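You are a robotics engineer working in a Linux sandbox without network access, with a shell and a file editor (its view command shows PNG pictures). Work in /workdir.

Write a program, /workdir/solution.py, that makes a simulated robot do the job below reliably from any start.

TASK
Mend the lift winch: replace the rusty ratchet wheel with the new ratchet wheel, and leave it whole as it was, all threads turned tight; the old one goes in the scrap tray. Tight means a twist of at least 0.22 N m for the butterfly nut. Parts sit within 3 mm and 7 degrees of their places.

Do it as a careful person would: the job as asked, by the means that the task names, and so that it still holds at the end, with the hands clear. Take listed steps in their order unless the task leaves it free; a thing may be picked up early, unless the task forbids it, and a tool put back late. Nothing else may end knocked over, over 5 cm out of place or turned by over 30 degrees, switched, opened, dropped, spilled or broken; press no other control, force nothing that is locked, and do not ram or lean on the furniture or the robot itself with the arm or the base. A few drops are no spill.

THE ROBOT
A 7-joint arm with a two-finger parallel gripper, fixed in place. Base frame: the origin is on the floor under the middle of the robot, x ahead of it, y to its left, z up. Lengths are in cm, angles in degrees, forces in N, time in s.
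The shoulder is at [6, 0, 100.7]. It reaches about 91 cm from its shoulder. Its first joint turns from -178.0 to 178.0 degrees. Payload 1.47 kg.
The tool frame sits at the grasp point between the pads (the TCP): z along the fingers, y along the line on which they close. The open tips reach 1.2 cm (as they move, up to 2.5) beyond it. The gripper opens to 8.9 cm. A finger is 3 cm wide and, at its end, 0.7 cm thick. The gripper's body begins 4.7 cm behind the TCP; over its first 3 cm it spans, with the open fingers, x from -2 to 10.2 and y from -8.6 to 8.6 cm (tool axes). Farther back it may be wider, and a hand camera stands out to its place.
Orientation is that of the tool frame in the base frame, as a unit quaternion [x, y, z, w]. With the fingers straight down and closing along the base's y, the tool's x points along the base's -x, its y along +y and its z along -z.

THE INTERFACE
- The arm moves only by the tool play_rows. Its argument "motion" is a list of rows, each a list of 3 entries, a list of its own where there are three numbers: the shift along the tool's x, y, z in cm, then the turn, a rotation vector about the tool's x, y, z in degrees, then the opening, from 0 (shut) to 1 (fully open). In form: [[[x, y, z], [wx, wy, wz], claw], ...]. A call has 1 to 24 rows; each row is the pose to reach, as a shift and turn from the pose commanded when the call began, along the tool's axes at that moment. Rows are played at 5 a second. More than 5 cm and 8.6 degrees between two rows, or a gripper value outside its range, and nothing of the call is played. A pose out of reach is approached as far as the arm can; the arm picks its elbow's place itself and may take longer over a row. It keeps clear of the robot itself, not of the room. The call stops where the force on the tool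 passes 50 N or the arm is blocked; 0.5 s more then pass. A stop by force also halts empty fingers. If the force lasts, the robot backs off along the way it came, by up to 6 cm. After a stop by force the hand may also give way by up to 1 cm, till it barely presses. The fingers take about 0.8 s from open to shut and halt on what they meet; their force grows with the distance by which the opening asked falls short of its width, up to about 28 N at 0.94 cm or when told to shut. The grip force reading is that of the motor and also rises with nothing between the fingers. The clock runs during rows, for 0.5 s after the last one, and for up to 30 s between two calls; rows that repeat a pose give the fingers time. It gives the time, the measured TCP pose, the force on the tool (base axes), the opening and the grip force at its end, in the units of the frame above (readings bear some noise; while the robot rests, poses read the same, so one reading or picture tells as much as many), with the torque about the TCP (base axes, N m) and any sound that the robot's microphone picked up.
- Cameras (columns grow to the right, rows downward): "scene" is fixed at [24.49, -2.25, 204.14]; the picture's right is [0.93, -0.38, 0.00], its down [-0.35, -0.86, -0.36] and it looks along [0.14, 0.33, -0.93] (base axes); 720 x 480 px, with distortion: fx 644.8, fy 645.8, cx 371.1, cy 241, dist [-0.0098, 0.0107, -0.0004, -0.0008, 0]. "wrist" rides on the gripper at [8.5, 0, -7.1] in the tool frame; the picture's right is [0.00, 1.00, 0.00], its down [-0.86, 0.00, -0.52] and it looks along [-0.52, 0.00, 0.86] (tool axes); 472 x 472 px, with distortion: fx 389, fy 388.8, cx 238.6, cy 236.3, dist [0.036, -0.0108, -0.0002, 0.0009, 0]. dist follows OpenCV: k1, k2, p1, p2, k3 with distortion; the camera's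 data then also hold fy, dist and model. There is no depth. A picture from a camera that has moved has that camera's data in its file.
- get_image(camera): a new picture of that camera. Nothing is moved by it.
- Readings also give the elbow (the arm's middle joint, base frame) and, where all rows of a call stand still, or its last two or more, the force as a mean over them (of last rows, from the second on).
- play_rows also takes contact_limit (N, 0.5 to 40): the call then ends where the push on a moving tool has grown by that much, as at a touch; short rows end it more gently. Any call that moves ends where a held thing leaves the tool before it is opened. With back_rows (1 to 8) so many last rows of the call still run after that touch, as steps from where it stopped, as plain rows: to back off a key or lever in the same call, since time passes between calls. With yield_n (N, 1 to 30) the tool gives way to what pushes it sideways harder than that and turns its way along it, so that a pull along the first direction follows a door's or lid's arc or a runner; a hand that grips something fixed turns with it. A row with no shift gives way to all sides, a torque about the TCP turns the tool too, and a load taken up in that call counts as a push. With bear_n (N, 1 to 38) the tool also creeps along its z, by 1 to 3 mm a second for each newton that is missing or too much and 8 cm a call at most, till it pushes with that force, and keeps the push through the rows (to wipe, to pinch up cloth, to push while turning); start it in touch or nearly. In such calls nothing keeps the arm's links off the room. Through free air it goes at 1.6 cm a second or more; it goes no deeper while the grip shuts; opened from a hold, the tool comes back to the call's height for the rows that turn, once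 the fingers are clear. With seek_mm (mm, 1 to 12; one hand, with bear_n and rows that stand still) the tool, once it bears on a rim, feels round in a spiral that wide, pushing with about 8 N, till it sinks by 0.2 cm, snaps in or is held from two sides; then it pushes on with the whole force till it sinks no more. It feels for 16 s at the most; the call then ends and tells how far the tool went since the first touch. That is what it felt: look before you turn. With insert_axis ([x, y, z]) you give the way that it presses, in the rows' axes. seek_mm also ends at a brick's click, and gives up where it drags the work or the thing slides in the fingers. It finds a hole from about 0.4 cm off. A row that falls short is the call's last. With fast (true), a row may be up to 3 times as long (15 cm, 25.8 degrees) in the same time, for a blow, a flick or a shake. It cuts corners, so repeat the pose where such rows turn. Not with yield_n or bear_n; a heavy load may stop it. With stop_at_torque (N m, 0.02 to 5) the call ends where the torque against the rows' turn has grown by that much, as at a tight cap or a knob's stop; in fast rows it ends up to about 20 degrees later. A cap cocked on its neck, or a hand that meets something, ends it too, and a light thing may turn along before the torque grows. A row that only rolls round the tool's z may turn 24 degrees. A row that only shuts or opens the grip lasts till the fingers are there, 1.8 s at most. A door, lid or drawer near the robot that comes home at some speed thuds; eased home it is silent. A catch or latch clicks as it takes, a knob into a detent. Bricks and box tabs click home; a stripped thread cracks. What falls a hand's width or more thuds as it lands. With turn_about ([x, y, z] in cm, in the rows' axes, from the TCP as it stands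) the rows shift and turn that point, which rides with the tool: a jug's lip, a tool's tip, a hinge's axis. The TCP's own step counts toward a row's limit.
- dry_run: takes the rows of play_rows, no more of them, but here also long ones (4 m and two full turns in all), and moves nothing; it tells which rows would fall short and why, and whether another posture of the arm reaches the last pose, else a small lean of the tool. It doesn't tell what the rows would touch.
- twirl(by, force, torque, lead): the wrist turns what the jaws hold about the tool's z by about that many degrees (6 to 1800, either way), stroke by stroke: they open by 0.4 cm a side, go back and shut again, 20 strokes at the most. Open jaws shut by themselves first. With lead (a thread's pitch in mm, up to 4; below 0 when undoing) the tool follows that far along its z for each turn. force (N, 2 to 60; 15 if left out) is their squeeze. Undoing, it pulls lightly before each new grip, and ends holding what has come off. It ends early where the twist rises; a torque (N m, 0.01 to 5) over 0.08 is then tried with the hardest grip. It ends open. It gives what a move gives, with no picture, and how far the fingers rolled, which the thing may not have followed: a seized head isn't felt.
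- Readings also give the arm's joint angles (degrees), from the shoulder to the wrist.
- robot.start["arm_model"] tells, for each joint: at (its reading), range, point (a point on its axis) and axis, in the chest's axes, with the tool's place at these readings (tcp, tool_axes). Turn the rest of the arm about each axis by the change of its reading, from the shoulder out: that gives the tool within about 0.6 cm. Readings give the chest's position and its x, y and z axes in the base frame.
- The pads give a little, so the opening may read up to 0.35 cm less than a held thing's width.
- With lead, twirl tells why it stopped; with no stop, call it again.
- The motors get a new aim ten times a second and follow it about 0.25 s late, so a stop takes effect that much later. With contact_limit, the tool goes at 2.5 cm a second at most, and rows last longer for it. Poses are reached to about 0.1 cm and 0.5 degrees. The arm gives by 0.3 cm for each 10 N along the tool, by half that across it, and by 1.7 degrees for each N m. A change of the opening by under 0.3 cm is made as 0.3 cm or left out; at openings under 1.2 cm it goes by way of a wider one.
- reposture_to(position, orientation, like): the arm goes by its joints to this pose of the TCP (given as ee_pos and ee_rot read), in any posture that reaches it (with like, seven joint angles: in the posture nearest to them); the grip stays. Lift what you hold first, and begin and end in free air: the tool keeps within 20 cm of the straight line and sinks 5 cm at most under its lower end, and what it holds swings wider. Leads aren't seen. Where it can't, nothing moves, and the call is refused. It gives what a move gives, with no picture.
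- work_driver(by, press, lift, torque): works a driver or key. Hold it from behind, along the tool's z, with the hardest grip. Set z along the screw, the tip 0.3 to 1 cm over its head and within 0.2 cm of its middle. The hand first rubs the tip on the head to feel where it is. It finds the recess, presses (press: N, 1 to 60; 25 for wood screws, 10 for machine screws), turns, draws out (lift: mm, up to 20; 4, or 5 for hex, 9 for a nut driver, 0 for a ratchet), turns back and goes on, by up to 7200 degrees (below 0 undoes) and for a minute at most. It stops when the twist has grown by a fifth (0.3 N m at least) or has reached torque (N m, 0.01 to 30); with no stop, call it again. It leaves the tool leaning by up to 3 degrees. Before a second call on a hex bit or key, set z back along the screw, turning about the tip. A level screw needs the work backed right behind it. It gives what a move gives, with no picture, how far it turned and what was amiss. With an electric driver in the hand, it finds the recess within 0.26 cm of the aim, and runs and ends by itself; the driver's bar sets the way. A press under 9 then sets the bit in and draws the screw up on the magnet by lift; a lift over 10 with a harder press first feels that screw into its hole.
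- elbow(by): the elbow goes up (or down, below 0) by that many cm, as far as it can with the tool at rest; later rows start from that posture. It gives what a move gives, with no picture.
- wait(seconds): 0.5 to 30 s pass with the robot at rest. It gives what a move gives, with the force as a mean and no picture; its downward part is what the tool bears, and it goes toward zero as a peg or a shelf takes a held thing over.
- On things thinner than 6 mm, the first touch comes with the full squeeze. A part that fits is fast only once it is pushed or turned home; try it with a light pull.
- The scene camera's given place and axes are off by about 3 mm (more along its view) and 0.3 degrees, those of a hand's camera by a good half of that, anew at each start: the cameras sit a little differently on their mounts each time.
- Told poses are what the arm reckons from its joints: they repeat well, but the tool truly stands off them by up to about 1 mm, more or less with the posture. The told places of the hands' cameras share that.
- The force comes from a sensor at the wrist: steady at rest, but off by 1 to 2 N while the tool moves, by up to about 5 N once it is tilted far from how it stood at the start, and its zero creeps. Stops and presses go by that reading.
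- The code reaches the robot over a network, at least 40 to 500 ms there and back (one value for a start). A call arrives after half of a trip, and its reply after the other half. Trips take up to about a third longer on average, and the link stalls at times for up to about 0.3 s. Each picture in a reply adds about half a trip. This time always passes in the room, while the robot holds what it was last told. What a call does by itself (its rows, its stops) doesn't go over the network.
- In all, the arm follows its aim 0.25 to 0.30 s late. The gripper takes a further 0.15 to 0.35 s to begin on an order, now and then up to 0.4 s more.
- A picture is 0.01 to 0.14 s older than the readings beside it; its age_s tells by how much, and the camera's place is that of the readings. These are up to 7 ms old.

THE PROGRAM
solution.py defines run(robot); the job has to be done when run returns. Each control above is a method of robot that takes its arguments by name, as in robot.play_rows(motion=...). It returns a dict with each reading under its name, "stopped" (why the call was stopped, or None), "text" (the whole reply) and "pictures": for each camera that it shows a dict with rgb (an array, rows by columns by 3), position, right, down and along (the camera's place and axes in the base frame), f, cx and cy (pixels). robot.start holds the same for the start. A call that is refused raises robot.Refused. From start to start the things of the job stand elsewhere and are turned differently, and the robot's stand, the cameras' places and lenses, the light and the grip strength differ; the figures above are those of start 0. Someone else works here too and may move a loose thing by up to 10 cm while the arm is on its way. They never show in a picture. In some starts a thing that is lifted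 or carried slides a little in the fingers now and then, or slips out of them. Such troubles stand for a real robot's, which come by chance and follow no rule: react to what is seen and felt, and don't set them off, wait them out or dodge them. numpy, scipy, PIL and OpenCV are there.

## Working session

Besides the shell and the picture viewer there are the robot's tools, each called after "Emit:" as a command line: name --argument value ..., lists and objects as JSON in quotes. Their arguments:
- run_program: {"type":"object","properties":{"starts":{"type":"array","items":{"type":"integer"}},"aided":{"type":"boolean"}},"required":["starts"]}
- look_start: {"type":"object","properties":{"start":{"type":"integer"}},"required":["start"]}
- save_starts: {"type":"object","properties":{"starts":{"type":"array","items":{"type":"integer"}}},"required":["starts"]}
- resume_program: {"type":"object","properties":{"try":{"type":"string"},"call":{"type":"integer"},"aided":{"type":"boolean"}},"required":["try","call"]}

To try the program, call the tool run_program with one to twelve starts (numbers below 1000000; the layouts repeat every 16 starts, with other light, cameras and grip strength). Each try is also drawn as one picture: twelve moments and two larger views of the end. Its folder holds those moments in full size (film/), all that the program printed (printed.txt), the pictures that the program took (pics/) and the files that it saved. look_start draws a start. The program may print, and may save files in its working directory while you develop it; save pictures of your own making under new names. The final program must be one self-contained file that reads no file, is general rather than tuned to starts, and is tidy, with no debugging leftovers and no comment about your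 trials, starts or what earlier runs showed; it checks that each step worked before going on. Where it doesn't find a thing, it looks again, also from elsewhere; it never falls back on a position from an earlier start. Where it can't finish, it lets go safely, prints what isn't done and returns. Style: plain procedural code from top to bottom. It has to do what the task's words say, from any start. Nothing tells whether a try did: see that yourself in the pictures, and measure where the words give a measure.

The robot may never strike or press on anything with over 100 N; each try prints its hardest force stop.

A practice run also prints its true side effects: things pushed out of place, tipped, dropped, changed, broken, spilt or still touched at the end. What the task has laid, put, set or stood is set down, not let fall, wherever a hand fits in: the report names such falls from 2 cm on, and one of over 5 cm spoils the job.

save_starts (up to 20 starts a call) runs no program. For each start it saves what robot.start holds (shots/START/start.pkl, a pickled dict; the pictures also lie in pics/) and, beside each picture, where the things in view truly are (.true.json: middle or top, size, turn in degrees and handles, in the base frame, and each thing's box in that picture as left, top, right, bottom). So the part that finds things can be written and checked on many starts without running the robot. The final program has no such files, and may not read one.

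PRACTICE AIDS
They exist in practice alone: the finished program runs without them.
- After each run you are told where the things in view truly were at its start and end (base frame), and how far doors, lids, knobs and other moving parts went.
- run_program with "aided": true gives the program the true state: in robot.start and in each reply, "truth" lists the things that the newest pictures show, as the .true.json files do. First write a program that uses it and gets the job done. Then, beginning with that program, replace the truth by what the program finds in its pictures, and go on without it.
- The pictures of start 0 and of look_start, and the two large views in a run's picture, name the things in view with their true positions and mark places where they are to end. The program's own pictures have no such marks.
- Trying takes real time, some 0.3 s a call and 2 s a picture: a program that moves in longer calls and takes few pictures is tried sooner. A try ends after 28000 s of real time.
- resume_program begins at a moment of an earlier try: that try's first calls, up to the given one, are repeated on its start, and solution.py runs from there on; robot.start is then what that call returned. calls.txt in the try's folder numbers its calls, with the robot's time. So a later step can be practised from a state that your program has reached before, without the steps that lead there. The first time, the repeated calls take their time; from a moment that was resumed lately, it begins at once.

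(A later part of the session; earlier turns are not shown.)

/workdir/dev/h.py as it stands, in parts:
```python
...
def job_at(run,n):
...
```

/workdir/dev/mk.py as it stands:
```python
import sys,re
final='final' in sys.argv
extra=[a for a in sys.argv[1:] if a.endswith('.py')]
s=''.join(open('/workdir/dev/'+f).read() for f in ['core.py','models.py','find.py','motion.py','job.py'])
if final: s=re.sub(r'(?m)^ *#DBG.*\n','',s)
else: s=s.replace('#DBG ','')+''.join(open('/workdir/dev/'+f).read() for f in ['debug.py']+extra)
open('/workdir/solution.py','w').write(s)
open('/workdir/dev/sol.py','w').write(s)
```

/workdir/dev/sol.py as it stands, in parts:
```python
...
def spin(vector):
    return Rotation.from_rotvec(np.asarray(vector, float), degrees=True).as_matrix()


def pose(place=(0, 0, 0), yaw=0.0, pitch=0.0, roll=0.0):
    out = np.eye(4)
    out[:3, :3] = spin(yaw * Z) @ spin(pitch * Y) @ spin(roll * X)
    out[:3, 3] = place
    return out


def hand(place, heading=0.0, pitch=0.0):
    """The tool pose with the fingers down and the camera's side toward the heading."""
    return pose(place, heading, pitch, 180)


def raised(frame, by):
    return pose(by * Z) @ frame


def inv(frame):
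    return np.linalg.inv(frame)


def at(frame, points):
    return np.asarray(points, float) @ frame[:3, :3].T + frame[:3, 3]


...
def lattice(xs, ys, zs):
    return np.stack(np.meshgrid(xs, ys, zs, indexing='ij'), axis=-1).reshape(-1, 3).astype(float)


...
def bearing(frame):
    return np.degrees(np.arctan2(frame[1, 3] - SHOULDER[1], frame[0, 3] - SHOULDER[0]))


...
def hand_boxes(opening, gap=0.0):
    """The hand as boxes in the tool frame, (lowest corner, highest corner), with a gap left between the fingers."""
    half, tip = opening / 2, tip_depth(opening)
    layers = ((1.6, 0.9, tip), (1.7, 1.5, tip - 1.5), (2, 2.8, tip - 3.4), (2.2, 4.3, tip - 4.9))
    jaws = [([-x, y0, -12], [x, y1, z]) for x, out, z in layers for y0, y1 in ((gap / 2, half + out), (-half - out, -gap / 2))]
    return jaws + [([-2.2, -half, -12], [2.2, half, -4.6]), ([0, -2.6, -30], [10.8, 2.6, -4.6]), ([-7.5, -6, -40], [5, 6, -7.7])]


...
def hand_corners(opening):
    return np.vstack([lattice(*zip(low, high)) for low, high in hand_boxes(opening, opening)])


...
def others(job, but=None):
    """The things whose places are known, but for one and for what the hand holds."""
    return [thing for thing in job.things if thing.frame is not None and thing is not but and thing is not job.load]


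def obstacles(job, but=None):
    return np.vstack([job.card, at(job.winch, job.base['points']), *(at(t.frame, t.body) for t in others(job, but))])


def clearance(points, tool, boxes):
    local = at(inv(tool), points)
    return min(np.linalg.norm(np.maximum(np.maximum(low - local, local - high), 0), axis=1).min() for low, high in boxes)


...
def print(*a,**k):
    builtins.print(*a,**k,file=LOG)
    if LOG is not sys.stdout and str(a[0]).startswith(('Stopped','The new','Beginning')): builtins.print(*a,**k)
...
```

```bash
cd /workdir/dev; cat t15.py; cat > t23.py <<'E'
from h import *
for run,n,name,fr in (('016_start35',24,'guard',pose([-18.56,-2.15,0.6],-30.6)),):
    job,v=job_at(run,n)
    part=getattr(job,name); job.load=None; part.frame=job.winch@fr
    points, body, boxes = obstacles(job, part), at(part.frame, part.body), hand_boxes(0.2)
    print(np.min(np.linalg.norm(points[:,None]-body[None,::5],axis=2)), [(t.name,at(inv(job.winch),t.frame[:3,3]).round(1)) for t in others(job)])
    both, middle, pushes = np.vstack([points, body]), np.append(body.mean(axis=0)[:2], body[:, 2].min()), []
    for angle, turn, pitch in lattice(range(0, 360, 60), [0,60], (0,)):
        ahead, tool = spin(angle * Z) @ X, hand(middle, bearing(part.frame) + turn, pitch)
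        tool = raised(tool, middle[2] + 0.4 - at(tool, hand_corners(0.2))[:, 2].min())
        line = [pose(far * ahead) @ tool for far in np.arange(-10, 4, 0.5)]
        gaps = np.array([clearance(body, step, boxes) for step in line])
        print(angle,turn,gaps.round(1))
E
python3 t23.py
```

```text
from h import *
import sol,time
def rec(run,ns,name):
    job,v=job_at(run,ns[-1]); part=getattr(job,name); part.frame=None
    views=[load(run,n)[0] for n in ns]
    t=time.time()
    g=[f for f,m in (find_upright(job,v,part) for v in views) if m>0.3]
    f,m=find_askew(job,views,part,g); print(run,name,show(inv(job.winch)@f),round(m,2),round(time.time()-t,1))
    part.frame=f; t=time.time(); choose_grip(job,part); print('  grip',part.grip and part.grip.plain,round(time.time()-t,1))
    t=time.time()
    try: push_free(job,part)
    except Trouble as e: print(e)
    except AttributeError: pass
    print('  ',round(time.time()-t,1))
rec('016_start38',[25,26,27],'guard')
rec('016_start46',[8,9,10],'crank')
rec('016_start47',[14,15,16],'crank')
rec('016_start39',[9,10,11],'guard_nut')
rec('016_start35',[21,22],'guard')
rec('016_start35',[16,18,19],'guard')
0.21559508787441026 [("crank's nut", array([-7.1,  9.2,  0. ])), ('crank', array([-13.2,   4. ,   0.3])), ("guard's nut", array([12.5,  9. ,  0. ])), ('ratchet guard', array([-18.6,  -2.2,   0.6])), ('rusty wheel', array([ 0., -0.,  4.])), ('new wheel', array([-17.5,  -3. ,   0. ])), ('scrap tray', array([23.9,  2. ,  0. ]))]
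0.0 0.0 [3.8 3.4 3.  2.6 2.3 2.1 1.6 1.1 0.7 0.2 0.  0.  0.  0.  0.  0.  0.  0.  0.  0.  0.  0.  0.  0.  0.  0.  0.  0. ]
0.0 60.0 [3.8 3.4 3.  2.6 2.3 2.1 1.7 1.2 0.7 0.2 0.  0.  0.  0.  0.  0.  0.  0.  0.  0.  0.  0.  0.  0.  0.  0.  0.  0. ]
60.0 0.0 [2.7 2.2 1.7 1.2 0.7 0.2 0.  0.  0.  0.  0.  0.  0.  0.  0.  0.  0.  0.  0.  0.  0.  0.  0.  0.  0.  0.  0.  0. ]
60.0 60.0 [2.7 2.4 2.2 1.8 1.3 0.8 0.4 0.  0.  0.  0.  0.  0.  0.  0.  0.  0.  0.  0.  0.  0.  0.  0.  0.  0.  0.  0.  0. ]
120.0 0.0 [2.6 2.3 1.8 1.3 0.8 0.3 0.  0.  0.  0.  0.  0.  0.  0.  0.  0.  0.  0.  0.  0.  0.  0.  0.  0.  0.  0.  0.  0. ]
120.0 60.0 [2.8 2.3 1.8 1.3 0.9 0.4 0.  0.  0.  0.  0.  0.  0.  0.  0.  0.  0.  0.  0.  0.  0.  0.  0.  0.  0.  0.  0.  0. ]
180.0 0.0 [3.8 3.4 3.  2.6 2.3 2.1 1.6 1.1 0.6 0.2 0.  0.  0.  0.  0.  0.  0.  0.  0.  0.  0.  0.  0.  0.  0.  0.  0.  0. ]
180.0 60.0 [3.8 3.4 3.  2.6 2.3 2.1 1.7 1.2 0.7 0.2 0.  0.  0.  0.  0.  0.  0.  0.  0.  0.  0.  0.  0.  0.  0.  0.  0.  0. ]
240.0 0.0 [2.7 2.2 1.7 1.2 0.7 0.2 0.  0.  0.  0.  0.  0.  0.  0.  0.  0.  0.  0.  0.  0.  0.  0.  0.  0.  0.  0.  0.  0. ]
240.0 60.0 [2.8 2.4 2.2 1.8 1.3 0.9 0.4 0.  0.  0.  0.  0.  0.  0.  0.  0.  0.  0.  0.  0.  0.  0.  0.  0.  0.  0.  0.  0. ]
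300.0 0.0 [2.6 2.3 1.8 1.3 0.8 0.4 0.  0.  0.  0.  0.  0.  0.  0.  0.  0.  0.  0.  0.  0.  0.  0.  0.  0.  0.  0.  0.  0. ]
300.0 60.0 [2.8 2.3 1.9 1.4 0.9 0.4 0.  0.  0.  0.  0.  0.  0.  0.  0.  0.  0.  0.  0.  0.  0.  0.  0.  0.  0.  0.  0.  0. ]
```

```bash
cd /workdir/dev; sed -i 's/SEED=3/SEED=4/' drop.py; python3 mk.py drop.py; rm -rf ../runs/00* ../runs/01[01]_*
```

```text
(no output)
```

Emit:
run_program --starts '[56,57,58,59,61,64,65,66,67,68,69,76]' --aided true

```text
start 56: the program ran to its end; ended at 1073 s after 444 calls; force stops 0; side effects: none; picture: runs/018_start56/film.png
truly, at the start (base frame, cm): new ratchet wheel middle [40.7, 45.3, 75.1], turned 134.0 degrees; ratchet guard middle [52.8, 39.2, 78.9], turned -45.0 degrees; winch crank middle [48.3, 43.6, 83.4], turned -45.0 degrees; butterfly nut middle [54.9, 37.0, 80.9], turned -45.0 degrees; butterfly nut middle [51.6, 40.3, 83.9], turned -45.0 degrees; scrap top [70.0, 24.7, 74.4], turned -45.0 degrees
truly, at the end (base frame, cm): ratchet guard middle [52.8, 39.2, 78.9], turned -45.0 degrees; winch crank middle [48.4, 43.7, 83.4], turned -47.0 degrees; butterfly nut middle [54.9, 37.0, 80.9], turned -104.0 degrees; butterfly nut middle [51.6, 40.3, 83.9], turned 78.0 degrees; rusty ratchet wheel middle [70.1, 24.7, 75.5], turned -75.0 degrees; scrap top [70.0, 24.7, 74.4], turned -45.0 degrees; leaflet middle [76.8, 50.3, 87.3], turned -37.0 degrees; scrap tray middle [70.0, 24.7, 75.4], turned -45.0 degrees
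Beginning the step anew: the rusty wheel slipped out of the fingers.
Beginning the step anew: the rusty wheel slipped out of the fingers.
Beginning the step anew: the new wheel slipped out of the fingers.
Beginning the step anew: the new wheel slipped out of the fingers.
Beginning the step anew: the guard's nut slipped out of the fingers.
Beginning the step anew: the crank's nut slipped out of the fingers.
Beginning the step anew: the crank's nut slipped out of the fingers.
The new wheel is in, the rusty one is in the tray, and both nuts are tight.

start 57: the program ran to its end; ended at 1176 s after 540 calls; force stops 0; side effects: none; picture: runs/018_start57/film.png
truly, at the start (base frame, cm): new ratchet wheel middle [52.4, 44.2, 75.1], turned 89.0 degrees; ratchet guard middle [42.2, 42.7, 78.9], turned -45.0 degrees; winch crank middle [37.7, 47.1, 83.4], turned -45.0 degrees; butterfly nut middle [44.3, 40.6, 80.9], turned -45.0 degrees; butterfly nut middle [41.0, 43.8, 83.9], turned -45.0 degrees; scrap top [59.4, 28.3, 74.4], turned -45.0 degrees; scrap tray middle [59.4, 28.3, 75.4], turned -45.0 degrees; leaflet middle [57.9, 66.3, 87.3], turned -38.0 degrees
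truly, at the end (base frame, cm): ratchet guard middle [42.2, 42.7, 78.9], turned -45.0 degrees; winch crank middle [37.8, 47.2, 83.4], turned -47.0 degrees; butterfly nut middle [44.3, 40.6, 80.9], turned 89.0 degrees; butterfly nut middle [41.0, 43.8, 83.9], turned 120.0 degrees; rusty ratchet wheel middle [59.5, 28.3, 75.5], turned -60.0 degrees; scrap top [59.4, 28.3, 74.4], turned -45.0 degrees; leaflet middle [57.9, 66.4, 87.3], turned -38.0 degrees; scrap tray middle [59.4, 28.3, 75.4], turned -45.0 degrees
Beginning the step anew: the crank's nut slipped out of the fingers.
Beginning the step anew: the crank slipped out of the fingers.
Beginning the step anew: the rusty wheel slipped out of the fingers.
Beginning the step anew: the rusty wheel slipped out of the fingers.
Beginning the step anew: the new wheel slipped out of the fingers.
Beginning the step anew: the ratchet guard slipped out of the fingers.
Beginning the step anew: the ratchet guard slipped out of the fingers.
Beginning the step anew: the guard's nut slipped out of the fingers.
Beginning the step anew: the guard's nut had to be stood up first.
Beginning the step anew: the crank slipped out of the fingers.
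Beginning the step anew: the fingers missed the crank.
Beginning the step anew: the crank had to be stood up first.
Beginning the step anew: the crank's nut slipped out of the fingers.
The new wheel is in, the rusty one is in the tray, and both nuts are tight.

start 58: the program ran to its end; ended at 411 s after 168 calls; force stops 0; side effects: none; picture: runs/018_start58/film.png
truly, at the start (base frame, cm): new ratchet wheel middle [62.6, 6.5, 75.1], turned 143.0 degrees; ratchet guard middle [60.0, -9.6, 78.9], turned -90.0 degrees; winch crank middle [60.0, -3.3, 83.4], turned -90.0 degrees; butterfly nut middle [60.0, -12.6, 80.9], turned -90.0 degrees; butterfly nut middle [60.0, -8.0, 83.9], turned -90.0 degrees; scrap top [62.0, -32.0, 74.4], turned -90.0 degrees
truly, at the end (base frame, cm): new ratchet wheel middle [62.6, 6.5, 75.1], turned 143.0 degrees; ratchet guard middle [69.1, -4.9, 74.9], turned -91.0 degrees; winch crank middle [56.0, 16.9, 76.5], turned -90.0 degrees; butterfly nut middle [66.2, 26.0, 74.7], turned 76.0 degrees; butterfly nut middle [63.5, 16.0, 75.0], turned 82.0 degrees; rusty ratchet wheel middle [60.0, -8.0, 79.1], turned -90.0 degrees; scrap top [62.0, -32.0, 74.4], turned -90.0 degrees; leaflet middle [83.2, -8.1, 87.3], turned -90.0 degrees; scrap tray middle [62.0, -32.0, 75.4], turned -90.0 degrees
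Beginning the step anew: the crank's nut slipped out of the fingers.
Beginning the step anew: the guard's nut slipped out of the fingers.
Beginning the step anew: the ratchet guard slipped out of the fingers.
Stopped: the ratchet guard lies where the fingers can't get at it. Not done: remove the ratchet guard, remove the rusty wheel, install the new wheel, install the ratchet guard, install the guard's nut, install the crank, install the crank's nut.

start 59: the program ran to its end; ended at 1157 s after 530 calls; force stops 0; side effects: none; picture: runs/018_start59/film.png
truly, at the start (base frame, cm): new ratchet wheel middle [38.7, 51.9, 75.1], turned -96.0 degrees; ratchet guard middle [45.7, 32.1, 78.9], turned -45.0 degrees; winch crank middle [41.3, 36.5, 83.4], turned -45.0 degrees; butterfly nut middle [47.8, 30.0, 80.9], turned -45.0 degrees; butterfly nut middle [44.6, 33.2, 83.9], turned -45.0 degrees; scrap top [62.9, 17.7, 74.4], turned -45.0 degrees
truly, at the end (base frame, cm): ratchet guard middle [45.8, 32.1, 78.9], turned -45.0 degrees; winch crank middle [41.4, 36.6, 83.4], turned -47.0 degrees; butterfly nut middle [47.8, 30.0, 80.9], turned 73.0 degrees; butterfly nut middle [44.6, 33.2, 83.9], turned -70.0 degrees; rusty ratchet wheel middle [62.8, 17.7, 75.5], turned -90.0 degrees; scrap top [62.9, 17.7, 74.4], turned -45.0 degrees; scrap tray middle [62.9, 17.7, 75.4], turned -45.0 degrees; leaflet middle [65.4, 56.9, 87.3], turned -48.0 degrees
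Beginning the step anew: the crank slipped out of the fingers.
Beginning the step anew: the guard's nut slipped out of the fingers.
Beginning the step anew: the ratchet guard slipped out of the fingers.
Beginning the step anew: the ratchet guard slipped out of the fingers.
Beginning the step anew: the rusty wheel slipped out of the fingers.
Beginning the step anew: the rusty wheel slipped out of the fingers.
Beginning the step anew: the rusty wheel slipped out of the fingers.
Beginning the step anew: the guard's nut slipped out of the fingers.
Beginning the step anew: the guard's nut had to be stood up first.
Beginning the step anew: the crank had to be stood up first.
Beginning the step anew: the crank slipped out of the fingers.
The new wheel is in, the rusty one is in the tray, and both nuts are tight.

start 61: the program ran to its end; ended at 909 s after 445 calls; force stops 0; side effects: none; picture: runs/018_start61/film.png
truly, at the start (base frame, cm): new ratchet wheel middle [38.3, 39.5, 75.1], turned 51.0 degrees; ratchet guard middle [49.2, 42.7, 78.9], turned -45.0 degrees; winch crank middle [44.8, 47.1, 83.4], turned -45.0 degrees; butterfly nut middle [51.3, 40.6, 80.9], turned -45.0 degrees; butterfly nut middle [48.1, 43.8, 83.9], turned -45.0 degrees; scrap top [66.5, 28.3, 74.4], turned -45.0 degrees
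truly, at the end (base frame, cm): ratchet guard middle [49.2, 42.8, 78.9], turned -45.0 degrees; winch crank middle [44.9, 47.2, 83.4], turned -47.0 degrees; butterfly nut middle [51.3, 40.6, 80.9], turned 60.0 degrees; butterfly nut middle [48.1, 43.8, 83.9], turned -90.0 degrees; rusty ratchet wheel middle [66.5, 28.2, 75.5], turned -60.0 degrees; scrap top [66.5, 28.3, 74.4], turned -45.0 degrees; scrap tray middle [66.5, 28.3, 75.4], turned -45.0 degrees; leaflet middle [82.2, 58.3, 87.3], turned -44.0 degrees
Beginning the step anew: the crank slipped out of the fingers.
Beginning the step anew: the crank slipped out of the fingers.
Beginning the step anew: the ratchet guard slipped out of the fingers.
Beginning the step anew: the ratchet guard slipped out of the fingers.
Beginning the step anew: the crank's nut slipped out of the fingers.
The new wheel is in, the rusty one is in the tray, and both nuts are tight.

start 64: the program ran to its end; ended at 415 s after 178 calls; force stops 0; side effects: none; picture: runs/018_start64/film.png
truly, at the start (base frame, cm): new ratchet wheel middle [24.9, 45.4, 75.1], turned 178.0 degrees; ratchet guard middle [38.6, 39.2, 78.9], turned -45.0 degrees; winch crank middle [34.2, 43.6, 83.4], turned -45.0 degrees; butterfly nut middle [40.7, 37.0, 80.9], turned -45.0 degrees; butterfly nut middle [37.5, 40.3, 83.9], turned -45.0 degrees; scrap top [55.9, 24.7, 74.4], turned -45.0 degrees
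truly, at the end (base frame, cm): new ratchet wheel middle [24.9, 45.4, 75.1], turned 178.0 degrees; ratchet guard middle [14.7, 61.7, 74.9], turned -45.0 degrees; winch crank middle [25.7, 59.4, 76.5], turned 76.0 degrees; butterfly nut middle [30.6, 52.8, 75.0], turned -44.0 degrees; butterfly nut middle [33.6, 56.9, 75.0], turned -38.0 degrees; rusty ratchet wheel middle [37.5, 40.3, 79.1], turned -45.0 degrees; scrap top [55.9, 24.7, 74.4], turned -45.0 degrees; leaflet middle [56.3, 62.0, 87.3], turned -55.0 degrees; scrap tray middle [55.9, 24.7, 75.4], turned -45.0 degrees
Beginning the step anew: the crank slipped out of the fingers.
Beginning the step anew: the guard's nut slipped out of the fingers.
Stopped: the rusty wheel doesn't come off. Not done: remove the rusty wheel, install the new wheel, install the ratchet guard, install the guard's nut, install the crank, install the crank's nut.

start 65: the program ran to its end; ended at 799 s after 342 calls; force stops 0; side effects: lw guard on the floor; lw worn was dropped, not set down; picture: runs/018_start65/film.png
truly, at the start (base frame, cm): new ratchet wheel middle [33.5, 52.5, 75.1], turned -9.0 degrees; ratchet guard middle [49.2, 35.6, 78.9], turned -45.0 degrees; winch crank middle [44.8, 40.1, 83.4], turned -45.0 degrees; butterfly nut middle [51.3, 33.5, 80.9], turned -45.0 degrees; butterfly nut middle [48.1, 36.8, 83.9], turned -45.0 degrees; scrap top [66.5, 21.2, 74.4], turned -45.0 degrees
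truly, at the end (base frame, cm): new ratchet wheel middle [48.1, 36.8, 79.1], turned -45.0 degrees; winch crank middle [28.2, 58.2, 76.5], turned 33.0 degrees; butterfly nut middle [41.1, 49.4, 75.0], turned 127.0 degrees; butterfly nut middle [43.8, 54.4, 75.0], turned 131.0 degrees; rusty ratchet wheel middle [66.7, 21.0, 75.5], turned -162.0 degrees; scrap top [66.5, 21.2, 74.4], turned -45.0 degrees; scrap tray middle [66.5, 21.2, 75.4], turned -45.0 degrees; leaflet middle [75.3, 42.0, 87.3], turned -37.0 degrees
Beginning the step anew: the crank slipped out of the fingers.
Beginning the step anew: the fingers missed the crank.
Beginning the step anew: the fingers missed the crank.
Beginning the step anew: the fingers missed the crank.
Beginning the step anew: the rusty wheel slipped out of the fingers.
Beginning the step anew: the rusty wheel slipped out of the fingers.
Beginning the step anew: the new wheel slipped out of the fingers.
Beginning the step anew: the new wheel slipped out of the fingers.
Beginning the step anew: the ratchet guard slipped out of the fingers.
Beginning the step anew: the ratchet guard slipped out of the fingers.
Stopped: the ratchet guard can't be found. Not done: install the ratchet guard, install the guard's nut, install the crank, install the crank's nut.

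start 66: the program ran to its end; ended at 861 s after 397 calls; force stops 0; side effects: none; picture: runs/018_start66/film.png
truly, at the start (base frame, cm): new ratchet wheel middle [26.8, 48.9, 75.1], turned -23.0 degrees; ratchet guard middle [38.6, 32.1, 78.9], turned -45.0 degrees; winch crank middle [34.2, 36.5, 83.4], turned -45.0 degrees; butterfly nut middle [40.7, 30.0, 80.9], turned -45.0 degrees; butterfly nut middle [37.5, 33.2, 83.9], turned -45.0 degrees; scrap top [55.9, 17.7, 74.4], turned -45.0 degrees; leaflet middle [62.1, 52.8, 87.3], turned -41.0 degrees; scrap tray middle [55.9, 17.7, 75.4], turned -45.0 degrees
truly, at the end (base frame, cm): ratchet guard middle [38.6, 32.1, 78.9], turned -45.0 degrees; winch crank middle [34.3, 36.6, 83.4], turned -47.0 degrees; butterfly nut middle [40.7, 30.0, 80.9], turned -97.0 degrees; butterfly nut middle [37.5, 33.2, 83.9], turned 116.0 degrees; rusty ratchet wheel middle [55.7, 17.6, 75.5], turned -75.0 degrees; scrap top [55.9, 17.7, 74.4], turned -45.0 degrees; scrap tray middle [55.9, 17.7, 75.4], turned -45.0 degrees; leaflet middle [62.1, 52.8, 87.3], turned -41.0 degrees
Beginning the step anew: the crank's nut slipped out of the fingers.
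Beginning the step anew: the crank slipped out of the fingers.
Beginning the step anew: the ratchet guard slipped out of the fingers.
Beginning the step anew: the crank slipped out of the fingers.
Beginning the step anew: the crank had to be stood up first.
The new wheel is in, the rusty one is in the tray, and both nuts are tight.

start 67: the program ran to its end; ended at 1166 s after 542 calls; force stops 0; side effects: none; picture: runs/018_start67/film.png
truly, at the start (base frame, cm): new ratchet wheel middle [23.0, 50.4, 75.1], turned 164.0 degrees; ratchet guard middle [38.6, 39.2, 78.9], turned -45.0 degrees; winch crank middle [34.2, 43.6, 83.4], turned -45.0 degrees; butterfly nut middle [40.7, 37.0, 80.9], turned -45.0 degrees; butterfly nut middle [37.5, 40.3, 83.9], turned -45.0 degrees; scrap top [55.9, 24.7, 74.4], turned -45.0 degrees; scrap tray middle [55.9, 24.7, 75.4], turned -45.0 degrees
truly, at the end (base frame, cm): ratchet guard middle [38.6, 39.2, 78.9], turned -45.0 degrees; winch crank middle [34.3, 43.7, 83.4], turned -47.0 degrees; butterfly nut middle [40.7, 37.0, 80.9], turned 90.0 degrees; butterfly nut middle [37.5, 40.3, 83.9], turned 121.0 degrees; leaflet middle [63.5, 55.5, 87.3], turned -45.0 degrees; scrap tray middle [55.9, 24.7, 75.4], turned -45.0 degrees
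Beginning the step anew: the guard's nut slipped out of the fingers.
Beginning the step anew: the ratchet guard slipped out of the fingers.
Beginning the step anew: the ratchet guard slipped out of the fingers.
Beginning the step anew: the rusty wheel slipped out of the fingers.
Beginning the step anew: the rusty wheel slipped out of the fingers.
Beginning the step anew: the ratchet guard had to be stood up first.
Beginning the step anew: the guard's nut slipped out of the fingers.
Beginning the step anew: the crank slipped out of the fingers.
Beginning the step anew: the crank's nut slipped out of the fingers.
Beginning the step anew: the crank's nut slipped out of the fingers.
Beginning the step anew: the crank's nut had to be stood up first.
Beginning the step anew: the crank's nut had to be stood up first.
The new wheel is in, the rusty one is in the tray, and both nuts are tight.

start 68: the program ran to its end; ended at 890 s after 380 calls; force stops 0; side effects: none; picture: runs/018_start68/film.png
truly, at the start (base frame, cm): new ratchet wheel middle [41.9, 49.6, 75.1], turned -177.0 degrees; ratchet guard middle [45.7, 32.1, 78.9], turned -45.0 degrees; winch crank middle [41.3, 36.5, 83.4], turned -45.0 degrees; butterfly nut middle [47.8, 30.0, 80.9], turned -45.0 degrees; butterfly nut middle [44.6, 33.2, 83.9], turned -45.0 degrees; scrap top [62.9, 17.7, 74.4], turned -45.0 degrees
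truly, at the end (base frame, cm): ratchet guard middle [45.7, 32.0, 78.9], turned -45.0 degrees; winch crank middle [41.4, 36.6, 83.4], turned -47.0 degrees; butterfly nut middle [47.8, 30.0, 80.9], turned -102.0 degrees; butterfly nut middle [44.6, 33.2, 83.9], turned 95.0 degrees; rusty ratchet wheel middle [63.0, 17.6, 75.5], turned -75.0 degrees; scrap top [62.9, 17.7, 74.4], turned -45.0 degrees; leaflet middle [71.0, 43.6, 87.3], turned -48.0 degrees; scrap tray middle [62.9, 17.7, 75.4], turned -45.0 degrees
Beginning the step anew: the crank's nut slipped out of the fingers.
Beginning the step anew: the new wheel slipped out of the fingers.
Beginning the step anew: the crank's nut had to be stood up first.
The new wheel is in, the rusty one is in the tray, and both nuts are tight.

start 69: the program ran to its end; ended at 1098 s after 514 calls; force stops 0; side effects: none; picture: runs/018_start69/film.png
truly, at the start (base frame, cm): new ratchet wheel middle [25.3, 40.5, 75.1], turned 78.0 degrees; ratchet guard middle [42.1, 28.6, 78.9], turned -45.0 degrees; winch crank middle [37.7, 33.0, 83.4], turned -45.0 degrees; butterfly nut middle [44.3, 26.4, 80.9], turned -45.0 degrees; butterfly nut middle [41.0, 29.7, 83.9], turned -45.0 degrees; scrap top [59.4, 14.1, 74.4], turned -45.0 degrees; scrap tray middle [59.4, 14.1, 75.4], turned -45.0 degrees; leaflet middle [71.2, 36.1, 87.3], turned -48.0 degrees
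truly, at the end (base frame, cm): ratchet guard middle [42.2, 28.7, 78.9], turned -45.0 degrees; winch crank middle [37.8, 33.1, 83.4], turned -47.0 degrees; butterfly nut middle [44.3, 26.4, 80.9], turned 77.0 degrees; butterfly nut middle [41.0, 29.7, 83.9], turned -71.0 degrees; rusty ratchet wheel middle [59.5, 14.1, 75.5], turned -90.0 degrees; scrap top [59.4, 14.1, 74.4], turned -45.0 degrees; leaflet middle [71.2, 36.1, 87.3], turned -48.0 degrees; scrap tray middle [59.4, 14.1, 75.4], turned -45.0 degrees
Beginning the step anew: the crank slipped out of the fingers.
Beginning the step anew: the ratchet guard slipped out of the fingers.
Beginning the step anew: the ratchet guard slipped out of the fingers.
Beginning the step anew: the ratchet guard had to be stood up first.
Beginning the step anew: the ratchet guard had to be stood up first.
Beginning the step anew: the ratchet guard had to be stood up first.
Beginning the step anew: the crank slipped out of the fingers.
Beginning the step anew: the crank had to be stood up first.
Beginning the step anew: the crank's nut slipped out of the fingers.
Beginning the step anew: the crank's nut slipped out of the fingers.
The new wheel is in, the rusty one is in the tray, and both nuts are tight.

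start 76: the program ran to its end; ended at 158 s after 60 calls; force stops 0; side effects: none; picture: runs/018_start76/film.png
truly, at the start (base frame, cm): new ratchet wheel middle [29.7, 61.1, 75.1], turned -81.0 degrees; ratchet guard middle [49.2, 49.8, 78.9], turned -45.0 degrees; winch crank middle [44.8, 54.2, 83.4], turned -45.0 degrees; butterfly nut middle [51.3, 47.6, 80.9], turned -45.0 degrees; butterfly nut middle [48.1, 50.9, 83.9], turned -45.0 degrees; scrap top [66.5, 35.3, 74.4], turned -45.0 degrees; scrap tray middle [66.5, 35.3, 75.4], turned -45.0 degrees
truly, at the end (base frame, cm): new ratchet wheel middle [29.7, 61.1, 75.1], turned -81.0 degrees; ratchet guard middle [49.2, 49.8, 78.9], turned -45.0 degrees; winch crank middle [44.8, 54.2, 83.4], turned -45.0 degrees; butterfly nut middle [51.3, 47.6, 80.9], turned -45.0 degrees; butterfly nut middle [46.1, 56.3, 79.0], turned -29.0 degrees; leaflet middle [70.4, 64.2, 87.3], turned -61.0 degrees; scrap tray middle [66.5, 35.3, 75.4], turned -45.0 degrees
Beginning the step anew: the crank's nut slipped out of the fingers.
Stopped: the crank's nut lies where the fingers can't get at it. Not done: remove the crank's nut, remove the crank, remove the guard's nut, remove the ratchet guard, remove the rusty wheel, install the new wheel, install the ratchet guard, install the guard's nut, install the crank, install the crank's nut.
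```

```bash
cd /workdir; tail -32 runs/018_start64/log.txt | cut -c1-220 | grep -v "^  \(File\|  \)"; tail -22 runs/018_start64/plays.txt | cut -c1-260
```

```text
draw ratchet guard t=361.8 p=[38.63,39.13,80.41] yaw=-45.1 F=[-0.6,0.1,0.2] T=[-0.01,-0.03,0.01] op=5.8 j=[75,23,-26,118,15,42,85]
   [v18] t=372.4
held ratchet guard was [-1.61 -0.    2.42] ypr [   0.     0.1 -180. ] now [-1.41  0.01  2.42] ypr [ -0.1   0.1 180. ] 0.92 [([14.8, 61.6, 81.0], -45.0, 0)]
still free 106 0
lay ratchet guard True 0.0599244399979284 [([14.7, 61.7, 75.0], -45.0, 0)]
===== remove rusty wheel 378.6
draw rusty wheel t=390.2 p=[37.44,40.24,81.46] yaw=-74.8 F=[0.3,0.6,0.4] T=[-0.1,0.0,-0.01] op=2.32 j=[80,22,-29,118,16,43,116]
DROP rusty wheel [-0.   0.   5.8] plain 390.2
not dropped
draw rusty wheel t=395.0 p=[37.5,40.22,83.64] yaw=-74.8 F=[0.6,0.8,-0.4] T=[-0.1,-0.29,-0.14] op=1.65 j=[81,20,-30,118,14,46,117]
draw rusty wheel t=397.5 p=[37.5,40.22,83.64] yaw=-74.7 F=[0.4,0.6,-0.3] T=[-0.11,-0.02,0.05] op=1.65 j=[80,20,-30,118,14,46,117]
draw rusty wheel t=400.1 p=[37.5,40.22,83.64] yaw=-74.7 F=[-0.1,-0.1,0.2] T=[0.02,0.26,0.24] op=1.65 j=[80,20,-30,117,14,46,117]
draw rusty wheel t=402.6 p=[37.5,40.22,83.64] yaw=-74.7 F=[0.1,0.1,0.0] T=[0.01,0.22,0.25] op=1.65 j=[80,20,-30,117,13,46,117]
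draw rusty wheel t=405.2 p=[37.5,40.22,83.64] yaw=-74.7 F=[0.0,0.4,-0.2] T=[-0.16,-0.11,-0.02] op=1.65 j=[80,20,-30,118,13,46,117]
draw rusty wheel t=407.7 p=[37.5,40.22,83.64] yaw=-74.7 F=[-0.2,0.4,-0.3] T=[-0.06,-0.18,0.13] op=1.65 j=[80,20,-30,117,13,46,117]
draw rusty wheel t=410.3 p=[37.5,40.22,83.64] yaw=-74.7 F=[0.7,0.5,-0.3] T=[-0.09,0.03,-0.01] op=1.65 j=[80,20,-29,118,13,46,117]
Traceback (most recent call last):
<run_path>.Trouble: the rusty wheel doesn't come off
Stopped: the rusty wheel doesn't come off. Not done: remove the rusty wheel, install the new wheel, install the ratchet guard, install the guard's nut, install the crank, install the crank's nut.
9 {} t=383.6 p=[37.42,40.21,84.94] yaw=-74.9 F=[0.2,0.6,-0.3] T=[-0.12,0.02,0.0] op=3.95 j=[82,19,-31,117,13,48,118] err=[-0.05 -0.06 -0.04] load=None []
1 {} t=384.5 p=[37.43,40.33,83.68] yaw=-74.9 F=[0.0,0.3,0.2] T=[-0.06,0.0,0.0] op=3.95 j=[81,20,-30,117,14,46,117] err=[-0.04  0.06  0.  ] load=None []
6 {'contact_limit': 4} t=387.2 p=[37.44,40.24,81.45] yaw=-74.8 F=[0.0,0.5,0.2] T=[-0.09,-0.01,0.0] op=3.95 j=[80,22,-29,118,16,43,116] err=[-0.03 -0.03 -0.03] load=None []
1 {} t=388.8 p=[37.44,40.24,81.46] yaw=-74.8 F=[0.1,0.6,0.3] T=[-0.1,-0.02,-0.01] op=2.32 j=[80,22,-29,118,16,43,116] err=[-0.03 -0.03 -0.02] load=None ['mean force: [0.06, 0.51, 0.29]']
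3 {} t=390.2 p=[37.44,40.24,81.46] yaw=-74.8 F=[0.3,0.6,0.4] T=[-0.1,0.0,-0.01] op=2.32 j=[80,22,-29,118,16,43,116] err=[-0.03 -0.03 -0.02] load=rusty wheel ['mean force: [0.18, 0.52, 0.38]']
11 {} t=393.7 p=[37.5,40.22,83.64] yaw=-74.8 F=[0.5,0.7,-0.3] T=[-0.1,0.0,0.07] op=1.65 j=[81,20,-30,118,14,46,117] err=[ 0.03 -0.05 -0.01] load=rusty wheel ['mean force: [0.25, 0.56, -0.23]']
3 {} t=395.0 p=[37.5,40.22,83.64] yaw=-74.8 F=[0.6,0.8,-0.4] T=[-0.1,-0.29,-0.14] op=1.65 j=[81,20,-30,118,14,46,117] err=[ 0.03 -0.05 -0.01] load=rusty wheel ['mean force: [0.63, 0.67, -0.2]']
10 {'contact_limit': 9} t=396.2 p=[37.5,40.22,83.64] yaw=-74.7 F=[0.6,0.7,-0.4] T=[-0.07,0.18,0.08] op=1.65 j=[80,20,-30,118,14,46,117] err=[0. 0. 0.] load=rusty wheel ["stopped in row 3: the force on the tool changed by as much as was asked; the commanded pos
3 {} t=397.5 p=[37.5,40.22,83.64] yaw=-74.7 F=[0.4,0.6,-0.3] T=[-0.11,-0.02,0.05] op=1.65 j=[80,20,-30,118,14,46,117] err=[ 0.03 -0.05 -0.  ] load=rusty wheel ['mean force: [0.36, 0.47, -0.26]']
10 {'contact_limit': 9} t=398.8 p=[37.5,40.22,83.64] yaw=-74.7 F=[0.2,0.2,-0.5] T=[0.04,0.12,0.25] op=1.65 j=[80,20,-30,118,14,46,117] err=[0. 0. 0.] load=rusty wheel ["stopped in row 3: the force on the tool changed by as much as was asked; the commanded pose
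3 {} t=400.1 p=[37.5,40.22,83.64] yaw=-74.7 F=[-0.1,-0.1,0.2] T=[0.02,0.26,0.24] op=1.65 j=[80,20,-30,117,14,46,117] err=[ 0.03 -0.05 -0.  ] load=rusty wheel ['mean force: [0.27, 0.35, -0.27]']
10 {'contact_limit': 9} t=401.3 p=[37.5,40.22,83.64] yaw=-74.7 F=[0.5,0.7,-0.4] T=[-0.14,-0.25,-0.08] op=1.65 j=[80,20,-30,117,13,46,117] err=[0. 0. 0.] load=rusty wheel ["stopped in row 3: the force on the tool changed by as much as was asked; the commanded p
3 {} t=402.6 p=[37.5,40.22,83.64] yaw=-74.7 F=[0.1,0.1,0.0] T=[0.01,0.22,0.25] op=1.65 j=[80,20,-30,117,13,46,117] err=[ 0.03 -0.05 -0.  ] load=rusty wheel ['mean force: [0.36, 0.42, -0.28]']
10 {'contact_limit': 9} t=403.9 p=[37.5,40.22,83.64] yaw=-74.7 F=[0.5,0.8,-0.3] T=[-0.08,-0.26,0.06] op=1.65 j=[80,20,-30,118,13,46,117] err=[0. 0. 0.] load=rusty wheel ["stopped in row 3: the force on the tool changed by as much as was asked; the commanded po
3 {} t=405.2 p=[37.5,40.22,83.64] yaw=-74.7 F=[0.0,0.4,-0.2] T=[-0.16,-0.11,-0.02] op=1.65 j=[80,20,-30,118,13,46,117] err=[ 0.03 -0.05 -0.  ] load=rusty wheel ['mean force: [0.29, 0.34, -0.3]']
10 {'contact_limit': 9} t=406.4 p=[37.5,40.22,83.64] yaw=-74.7 F=[0.4,1.0,-0.5] T=[-0.14,-0.33,-0.02] op=1.65 j=[80,20,-30,117,13,46,117] err=[0. 0. 0.] load=rusty wheel ["stopped in row 3: the force on the tool changed by as much as was asked; the commanded p
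3 {} t=407.7 p=[37.5,40.22,83.64] yaw=-74.7 F=[-0.2,0.4,-0.3] T=[-0.06,-0.18,0.13] op=1.65 j=[80,20,-30,117,13,46,117] err=[ 0.03 -0.05 -0.  ] load=rusty wheel ['mean force: [0.32, 0.37, -0.27]']
10 {'contact_limit': 9} t=408.9 p=[37.5,40.22,83.64] yaw=-74.7 F=[0.7,0.2,-0.3] T=[-0.11,0.12,0.0] op=1.65 j=[80,20,-29,118,13,46,117] err=[0. 0. 0.] load=rusty wheel ["stopped in row 3: the force on the tool changed by as much as was asked; the commanded pose
3 {} t=410.3 p=[37.5,40.22,83.64] yaw=-74.7 F=[0.7,0.5,-0.3] T=[-0.09,0.03,-0.01] op=1.65 j=[80,20,-29,118,13,46,117] err=[ 0.03 -0.05 -0.  ] load=rusty wheel ['mean force: [0.3, 0.31, -0.22]']
10 {'contact_limit': 9} t=411.5 p=[37.5,40.21,83.64] yaw=-74.7 F=[0.2,0.5,-0.3] T=[-0.17,-0.27,-0.09] op=1.65 j=[80,20,-29,118,13,46,117] err=[0. 0. 0.] load=rusty wheel ["stopped in row 3: the force on the tool changed by as much as was asked; the commanded p
1 {} t=412.8 p=[37.47,40.24,83.64] yaw=-75.2 F=[-0.1,0.2,-0.1] T=[-0.05,-0.02,-0.01] op=3.19 j=[80,20,-29,118,13,46,118] err=[-0.   -0.03 -0.  ] load=None ['mean force: [0.24, 0.21, -0.22]']
5 {} t=414.6 p=[37.39,40.19,101.92] yaw=-75.2 F=[-0.2,0.3,-0.3] T=[-0.08,-0.03,0.0] op=3.19 j=[80,7,-30,101,3,73,125] err=[-0.08 -0.08 -0.05] load=None []
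```

```bash
cd /workdir; grep -v "^  \(File\|  \)" runs/018_start58/log.txt | tail -12 | cut -c1-220; echo; grep -v "^  \(File\|  \)" runs/018_start76/log.txt | tail -13 | cut -c1-220; echo; awk "/DROP crank /{f=1} f" runs/018_start65/log.txt | grep -v "^   \[v\|^hunt\|^draw\|still free\|^wings" | cut -c1-230 | head -90; grep -h "^takes" runs/018*/log.txt | cut -c1-130
```

```text
Beginning the step anew: the ratchet guard slipped out of the fingers.
   [v18] t=392.9
hunt ratchet guard [69.03 -2.47 74.03] ypr [-90.7   0.    0. ] 0.78 [([69.1, -4.9, 74.9], -91.0, 180)]
   [v19] t=396.7
hunt ratchet guard [69.01 -3.12 74.03] ypr [-90.8   0.    0. ] 0.79 [([69.1, -4.9, 74.9], -91.0, 180)]
   [v20] t=400.6
hunt ratchet guard [68.98 -3.74 74.03] ypr [-90.6   0.    0. ] 0.79 [([69.1, -4.9, 74.9], -91.0, 180)]
askew ratchet guard [69.01 -3.31 75.92] ypr [-90.8  -0.  179.8] 0.97 [([69.1, -4.9, 74.9], -91.0, 180)]
pinch ratchet guard none
Traceback (most recent call last):
<run_path>.Trouble: the ratchet guard lies where the fingers can't get at it
Stopped: the ratchet guard lies where the fingers can't get at it. Not done: remove the ratchet guard, remove the rusty wheel, install the new wheel, install the ratchet guard, install the guard's nut, install the crank,

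DROP crank's nut [-4.6  2.2 11.2] plain 132.1
Beginning the step anew: the crank's nut slipped out of the fingers.
   [v07] t=138.6
hunt crank's nut [55.45 46.72 74.01] ypr [165.5   0.    0. ] 0.0 [([51.3, 47.6, 80.9], -45.0, 0), ([46.1, 56.3, 79.0], -29.0, 0)]
   [v08] t=142.4
hunt crank's nut [51.16 43.62 74.01] ypr [-25.9   0.    0. ] 0.46 [([51.3, 47.6, 80.9], -45.0, 0), ([46.1, 56.3, 79.0], -29.0, 0)]
   [v09] t=146.3
hunt crank's nut [44.89 57.62 74.01] ypr [152.   0.   0.] 0.75 [([51.3, 47.6, 80.9], -45.0, 0), ([46.1, 56.3, 79.0], -29.0, 0)]
askew crank's nut [46.19 56.21 78.02] ypr [150.3  -0.9  -0.8] 0.83 [([51.3, 47.6, 80.9], -45.0, 0), ([46.1, 56.3, 79.0], -29.0, 0)]
pinch crank's nut none
Traceback (most recent call last):
<run_path>.Trouble: the crank's nut lies where the fingers can't get at it
Stopped: the crank's nut lies where the fingers can't get at it. Not done: remove the crank's nut, remove the crank, remove the guard's nut, remove the ratchet guard, remove the rusty wheel, install the new wheel, instal

DROP crank [-2.3  2.7 10.9] plain 164.6
   !! 167.7 heard: thud
Beginning the step anew: the crank slipped out of the fingers.
askew crank [49.1  50.   76.98] ypr [  62.4   20.3 -146. ] 0.65 [([44.9, 46.2, 76.0], 63.0, 141)]
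pinch crank [40.52 42.88 77.6 ] ypr [152.4  33.  180. ] 2.24 in hand [-0.64 -0.02  1.84] [ 0.  43.3] 31 [-0. -0.  1.]
close crank 4 [49.11 50.   76.97] ypr [  62.7   20.1 -145.2] 0.65 [([44.9, 46.2, 76.0], 63.0, 141)]
no grip crank True t=197.0 p=[40.53,42.91,79.94] yaw=152.2 F=[-0.8,0.8,0.3] T=[-0.01,-0.09,0.03] op=3.84 j=[42,32,22,108,-56,57,-53]
Beginning the step anew: the fingers missed the crank.
askew crank [49.09 50.   77.05] ypr [  62.3   19.8 -145.5] 0.71 [([44.9, 46.2, 76.0], 62.0, 141)]
pinch crank [40.46 42.92 77.6 ] ypr [152.3  33.  180. ] 2.24 in hand [-0.64 -0.02  1.84] [ 0. 43.] 30 [-0. -0.  1.]
close crank 4 [49.09 50.   76.97] ypr [  62.6   20.  -144.5] 0.67 [([44.9, 46.2, 76.0], 62.0, 141)]
no grip crank True t=229.0 p=[40.41,42.98,79.86] yaw=152.4 F=[-0.8,1.7,0.0] T=[-0.06,-0.04,0.01] op=3.8 j=[40,33,25,108,-56,58,-53]
Beginning the step anew: the fingers missed the crank.
askew crank [49.26 49.86 77.01] ypr [  61.3   19.6 -144.3] 0.71 [([44.9, 46.1, 76.0], 61.0, 140)]
pinch crank [40.44 43.   77.59] ypr [151.3  33.  180. ] 2.24 in hand [-0.64 -0.02  1.84] [ 0.  42.1] 29 [-0. -0.  1.]
close crank 4 [49.26 49.85 76.97] ypr [  61.3   19.7 -144. ] 0.67 [([44.9, 46.1, 76.0], 61.0, 140)]
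no grip crank True t=260.5 p=[40.46,42.99,79.78] yaw=151.0 F=[-0.1,0.5,0.3] T=[-0.05,-0.02,-0.02] op=3.88 j=[40,34,26,107,-58,60,-51]
Beginning the step anew: the fingers missed the crank.
askew crank [50.1  48.45 76.82] ypr [  57.5    4.7 -115.2] 0.77 [([44.9, 46.1, 75.8], 57.0, 115)]
pinch crank [40.37 43.26 77.03] ypr [147.5  33.  180. ] 2.24 in hand [ 0.07 -0.    1.81] [ 0.  17.7] 7 [-0. -0.  1.]
close crank 4 [50.1  48.44 76.77] ypr [  57.6    4.8 -114.7] 0.74 [([44.9, 46.1, 75.8], 57.0, 115)]
held crank was [-4.37  9.61  3.1 ] ypr [87.4 -3.9 98.2] now [-4.51  9.68  3.1 ] ypr [87.3 -3.9 98.2] 0.71 [([28.1, 57.5, 83.1], 43.0, 18)]
DROP crank [-27.6   5.4   1.7] pinch 305.6
not dropped
lay crank True 0.9619540769223107 [([28.5, 57.3, 76.5], 32.0, 13)]
===== remove guard's nut 311.1
eased [-11.2, 76.2, 68.3, 124.7, 2.8, 13.0, -106.2] t=317.6 p=[25.0,53.08,98.03] yaw=141.6 F=[0.3,0.2,0.2] T=[-0.04,0.04,0.01] op=3.91 j=[68,18,2,92,-1,70,-71]
lay guard's nut True 0.03247911645944157 [([41.1, 49.4, 75.0], 127.0, 0), ([43.8, 54.4, 75.0], 131.0, 0)]
===== remove ratchet guard 434.9
held ratchet guard was [ 1.65 -0.    2.54] ypr [180.   -0.3 180. ] now [1.64 0.08 2.54] ypr [-180.    -0.3  180. ] 0.85 [([19.4, 64.7, 80.9], -45.0, 0)]
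lay ratchet guard True -0.019884057921288445 [([19.5, 64.7, 75.0], -45.0, 0)]
===== remove rusty wheel 464.8
DROP rusty wheel [-1.2  1.4 10.6] plain 478.9
Beginning the step anew: the rusty wheel slipped out of the fingers.
askew rusty wheel [50.24 46.52 74.11] ypr [35.3 -0.1  0.3] 0.86 [([50.2, 46.4, 75.1], -145.0, 0)]
close rusty wheel 0 [50.23 46.44 74.04] ypr [35.1  0.   0. ] 0.74 [([50.2, 46.4, 75.1], -145.0, 0)]
DROP rusty wheel [23.8  2.  11.5] plain 510.9
   !! 517.0 heard: thud
Beginning the step anew: the rusty wheel slipped out of the fingers.
askew rusty wheel [66.77 21.06 74.44] ypr [-72.   -0.1   0.5] 0.8 [([66.7, 21.0, 75.5], -162.0, 0)]
close rusty wheel 4 [66.79 21.05 74.49] ypr [-71.8  -0.5   0.6] 0.81 [([66.7, 21.0, 75.5], -162.0, 0)]
===== install new wheel 535.2
close new wheel 0 [33.59 52.51 74.04] ypr [-8.8  0.   0. ] 0.88 [([33.5, 52.5, 75.1], -9.0, 0)]
DROP new wheel [-21.5   0.9   4.3] plain 549.5
Beginning the step anew: the new wheel slipped out of the fingers.
askew new wheel [33.61 52.36 74.06] ypr [-98.7  -0.1  -0.7] 0.9 [([33.5, 52.3, 75.1], -9.0, 0)]
close new wheel 0 [33.63 52.37 74.04] ypr [-99.2   0.    0. ] 0.9 [([33.5, 52.3, 75.1], -9.0, 0)]
held new wheel was [-0.03 -0.    3.41] ypr [ 60.2  -0.1 179.9] now [-0.01 -0.06  3.41] ypr [ 59.7  -0.1 179.9] 0.5 [([48.8, 47.2, 87.2], -45.0, 0)]
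DROP new wheel [ 0.  -0.   9.8] plain 590.1
Beginning the step anew: the new wheel slipped out of the fingers.
askew new wheel [48.14 36.79 78.08] ypr [135.2   0.1   0.6] 0.86 [([48.1, 36.8, 79.1], -45.0, 0)]
close new wheel 4 [48.15 36.79 78.11] ypr [135.2   0.3   0.3] 0.86 [([48.1, 36.8, 79.1], -45.0, 0)]
seated new wheel [ 0.01 -0.11 -0.05] ypr [-0.1  0.4  1. ] 0.88 [([48.1, 36.8, 79.1], -45.0, 0)]
===== install ratchet guard 615.8
close ratchet guard 0 [18.44 65.92 74.04] ypr [-45.   0.   0.] 1.0 [([19.4, 64.7, 74.9], -45.0, 0)]
DROP ratchet guard [-26.1   3.4   9.7] plain 629.4
Beginning the step anew: the ratchet guard slipped out of the fingers.
askew ratchet guard [29.86 53.57 75.95] ypr [  28.8    0.  -179.5] 0.94 [([31.2, 54.3, 74.9], 29.0, 180)]
pinch ratchet guard [32.68 51.99 77.23] ypr [ 28.8  25.  180. ] 0.3 in hand [ 1.19 -2.76  2.78] [ 0. 90.] 75 [-0.  0.  1.]
close ratchet guard 4 [29.86 53.57 75.92] ypr [  28.7    0.1 -180. ] 0.88 [([31.2, 54.3, 74.9], 29.0, 180)]
DROP ratchet guard [-21.   -6.6  10.1] pinch 671.8
   !! 677.8 heard: thud
Beginning the step anew: the ratchet guard slipped out of the fingers.
askew ratchet guard [40.62 52.73 75.35] ypr [-60.2 -30.8 120. ] 0.3 [([16.8, 21.1, 3.7], -145.0, 145)]
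askew ratchet guard [39.88 53.33 76.65] ypr [-45.1  -0.  101.9] 0.22 [([16.9, 21.1, 3.7], -144.0, 145)]
askew ratchet guard [41.98 51.92 74.33] ypr [-50.5 -23.6 103.2] 0.29 [([16.9, 21.1, 3.6], -144.0, 145)]
askew ratchet guard [42.84 51.74 76.42] ypr [-46.9  10.7  79.4] 0.2 [([16.9, 21.2, 3.6], -144.0, 146)]
askew ratchet guard None 0.0 [([16.9, 21.2, 3.6], -143.0, 146)]
askew ratchet guard [64.35 40.27 75.77] ypr [-58.1 -45.7 118.6] 0.1 [([17.0, 21.3, 3.6], -143.0, 146)]
askew ratchet guard [39.96 55.17 75.8 ] ypr [ -45.    -0.1 -107.2] 0.24 [([17.0, 21.3, 3.6], -143.0, 146)]
askew ratchet guard [69.53 36.96 74.66] ypr [-115.3  -66.1  169.5] 0.0 [([17.0, 21.3, 3.6], -143.0, 146)]
askew ratchet guard None 0.0 [([17.0, 21.4, 3.5], -142.0, 147)]
Traceback (most recent call last):
  File "solution.py", line 1685, in run
    see_through(job, *steps[0])
    ~~~~~~~~~~~^^^^^^^^^^^^^^^^
  File "solution.py", line 1642, in see_through
    return step(job, part)
  File "solution.py", line 1626, in install
    locate(job, part)
    ~~~~~~^^^^^^^^^^^
  File "solution.py", line 1588, in locate
    hunt(job, part)
    ~~~~^^^^^^^^^^^
  File "solution.py", line 1160, in hunt
    raise Trouble(f"the {loose.name} can't be found")
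<run_path>.Trouble: the ratchet guard can't be found
Stopped: the ratchet guard can't be found. Not done: install the ratchet guard, install the guard's nut, install the crank, install the crank's nut.
takes True 0.04 t=691.9 p=[54.9,37.01,84.27] yaw=-32.8 F=[-0.3,2.1,-0.1] T=[-0.06,-0.09,0.01] op=0.38 j=[40,35,-4,90,3,56,68] [([5
takes True -0.01 t=952.5 p=[51.58,40.32,87.23] yaw=-28.4 F=[-3.2,-1.3,-5.1] T=[-0.05,0.04,-0.02] op=0.38 j=[45,32,-5,89,3,59,68] [
takes True 0.02 t=726.4 p=[44.36,40.51,84.22] yaw=-22.7 F=[1.2,-1.0,0.1] T=[-0.05,-0.13,-0.04] op=0.39 j=[49,25,-2,106,2,50,68] [(
takes True 0.03 t=1070.2 p=[40.88,43.84,87.18] yaw=-18.5 F=[-1.0,1.0,-0.2] T=[0.06,0.07,-0.05] op=0.39 j=[42,23,10,103,-4,54,73] [
takes True 0.04 t=787.2 p=[47.86,29.93,84.28] yaw=-34.2 F=[-0.9,-0.1,-0.6] T=[0.03,-0.1,-0.01] op=0.39 j=[54,18,-19,116,8,46,64] [
takes True 0.04 t=1050.2 p=[44.56,33.22,87.24] yaw=-29.0 F=[-1.5,0.3,-0.3] T=[0.11,-0.12,0.03] op=0.39 j=[30,14,11,116,-3,50,72] [
takes True 0.07 t=573.1 p=[51.31,40.56,84.28] yaw=-28.2 F=[-2.7,-0.8,-4.2] T=[-0.09,0.07,0.02] op=0.38 j=[40,34,2,91,-1,55,71] [([
takes True 0.06 t=799.7 p=[48.05,43.85,87.23] yaw=-23.5 F=[-1.1,-1.2,-3.0] T=[-0.15,0.01,-0.02] op=0.38 j=[51,32,-6,90,4,59,68] [(
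takes True 0.03 t=507.0 p=[40.6,30.05,84.34] yaw=-29.1 F=[-2.2,1.3,0.0] T=[0.01,0.02,0.02] op=0.4 j=[23,8,18,129,-4,43,73] [([40.7
takes True 0.04 t=754.6 p=[37.36,33.27,87.27] yaw=-23.7 F=[-2.3,1.3,0.0] T=[0.03,0.0,0.03] op=0.4 j=[37,5,9,128,-1,47,71] [([40.7,
takes True 0.04 t=688.7 p=[40.88,36.99,84.31] yaw=-23.7 F=[2.5,0.0,0.1] T=[-0.03,-0.07,0.03] op=0.4 j=[48,16,-1,118,0,46,71] [([40
takes True 0.02 t=1059.5 p=[37.47,40.32,87.21] yaw=-18.6 F=[-1.9,0.6,-0.2] T=[-0.03,-0.1,-0.04] op=0.4 j=[45,14,8,116,-2,50,72] [(
takes True 0.07 t=538.6 p=[47.72,30.06,84.29] yaw=-34.3 F=[-0.3,-0.1,-0.5] T=[-0.02,-0.01,0.01] op=0.41 j=[20,18,17,116,-7,47,75] 
takes True 0.05 t=771.3 p=[44.51,33.29,87.25] yaw=-28.9 F=[-2.2,-0.1,-1.3] T=[0.03,-0.04,-0.02] op=0.41 j=[46,14,-6,116,2,50,68] [
takes True 0.06 t=689.0 p=[44.21,26.45,84.25] yaw=-35.7 F=[-1.6,0.2,-0.7] T=[0.01,-0.06,-0.01] op=0.39 j=[30,9,4,128,-1,43,71] [([
takes True 0.03 t=994.2 p=[41.01,29.68,87.21] yaw=-29.9 F=[-0.2,-0.1,-1.3] T=[0.07,-0.06,-0.01] op=0.39 j=[34,5,6,128,-1,47,71] [(
```

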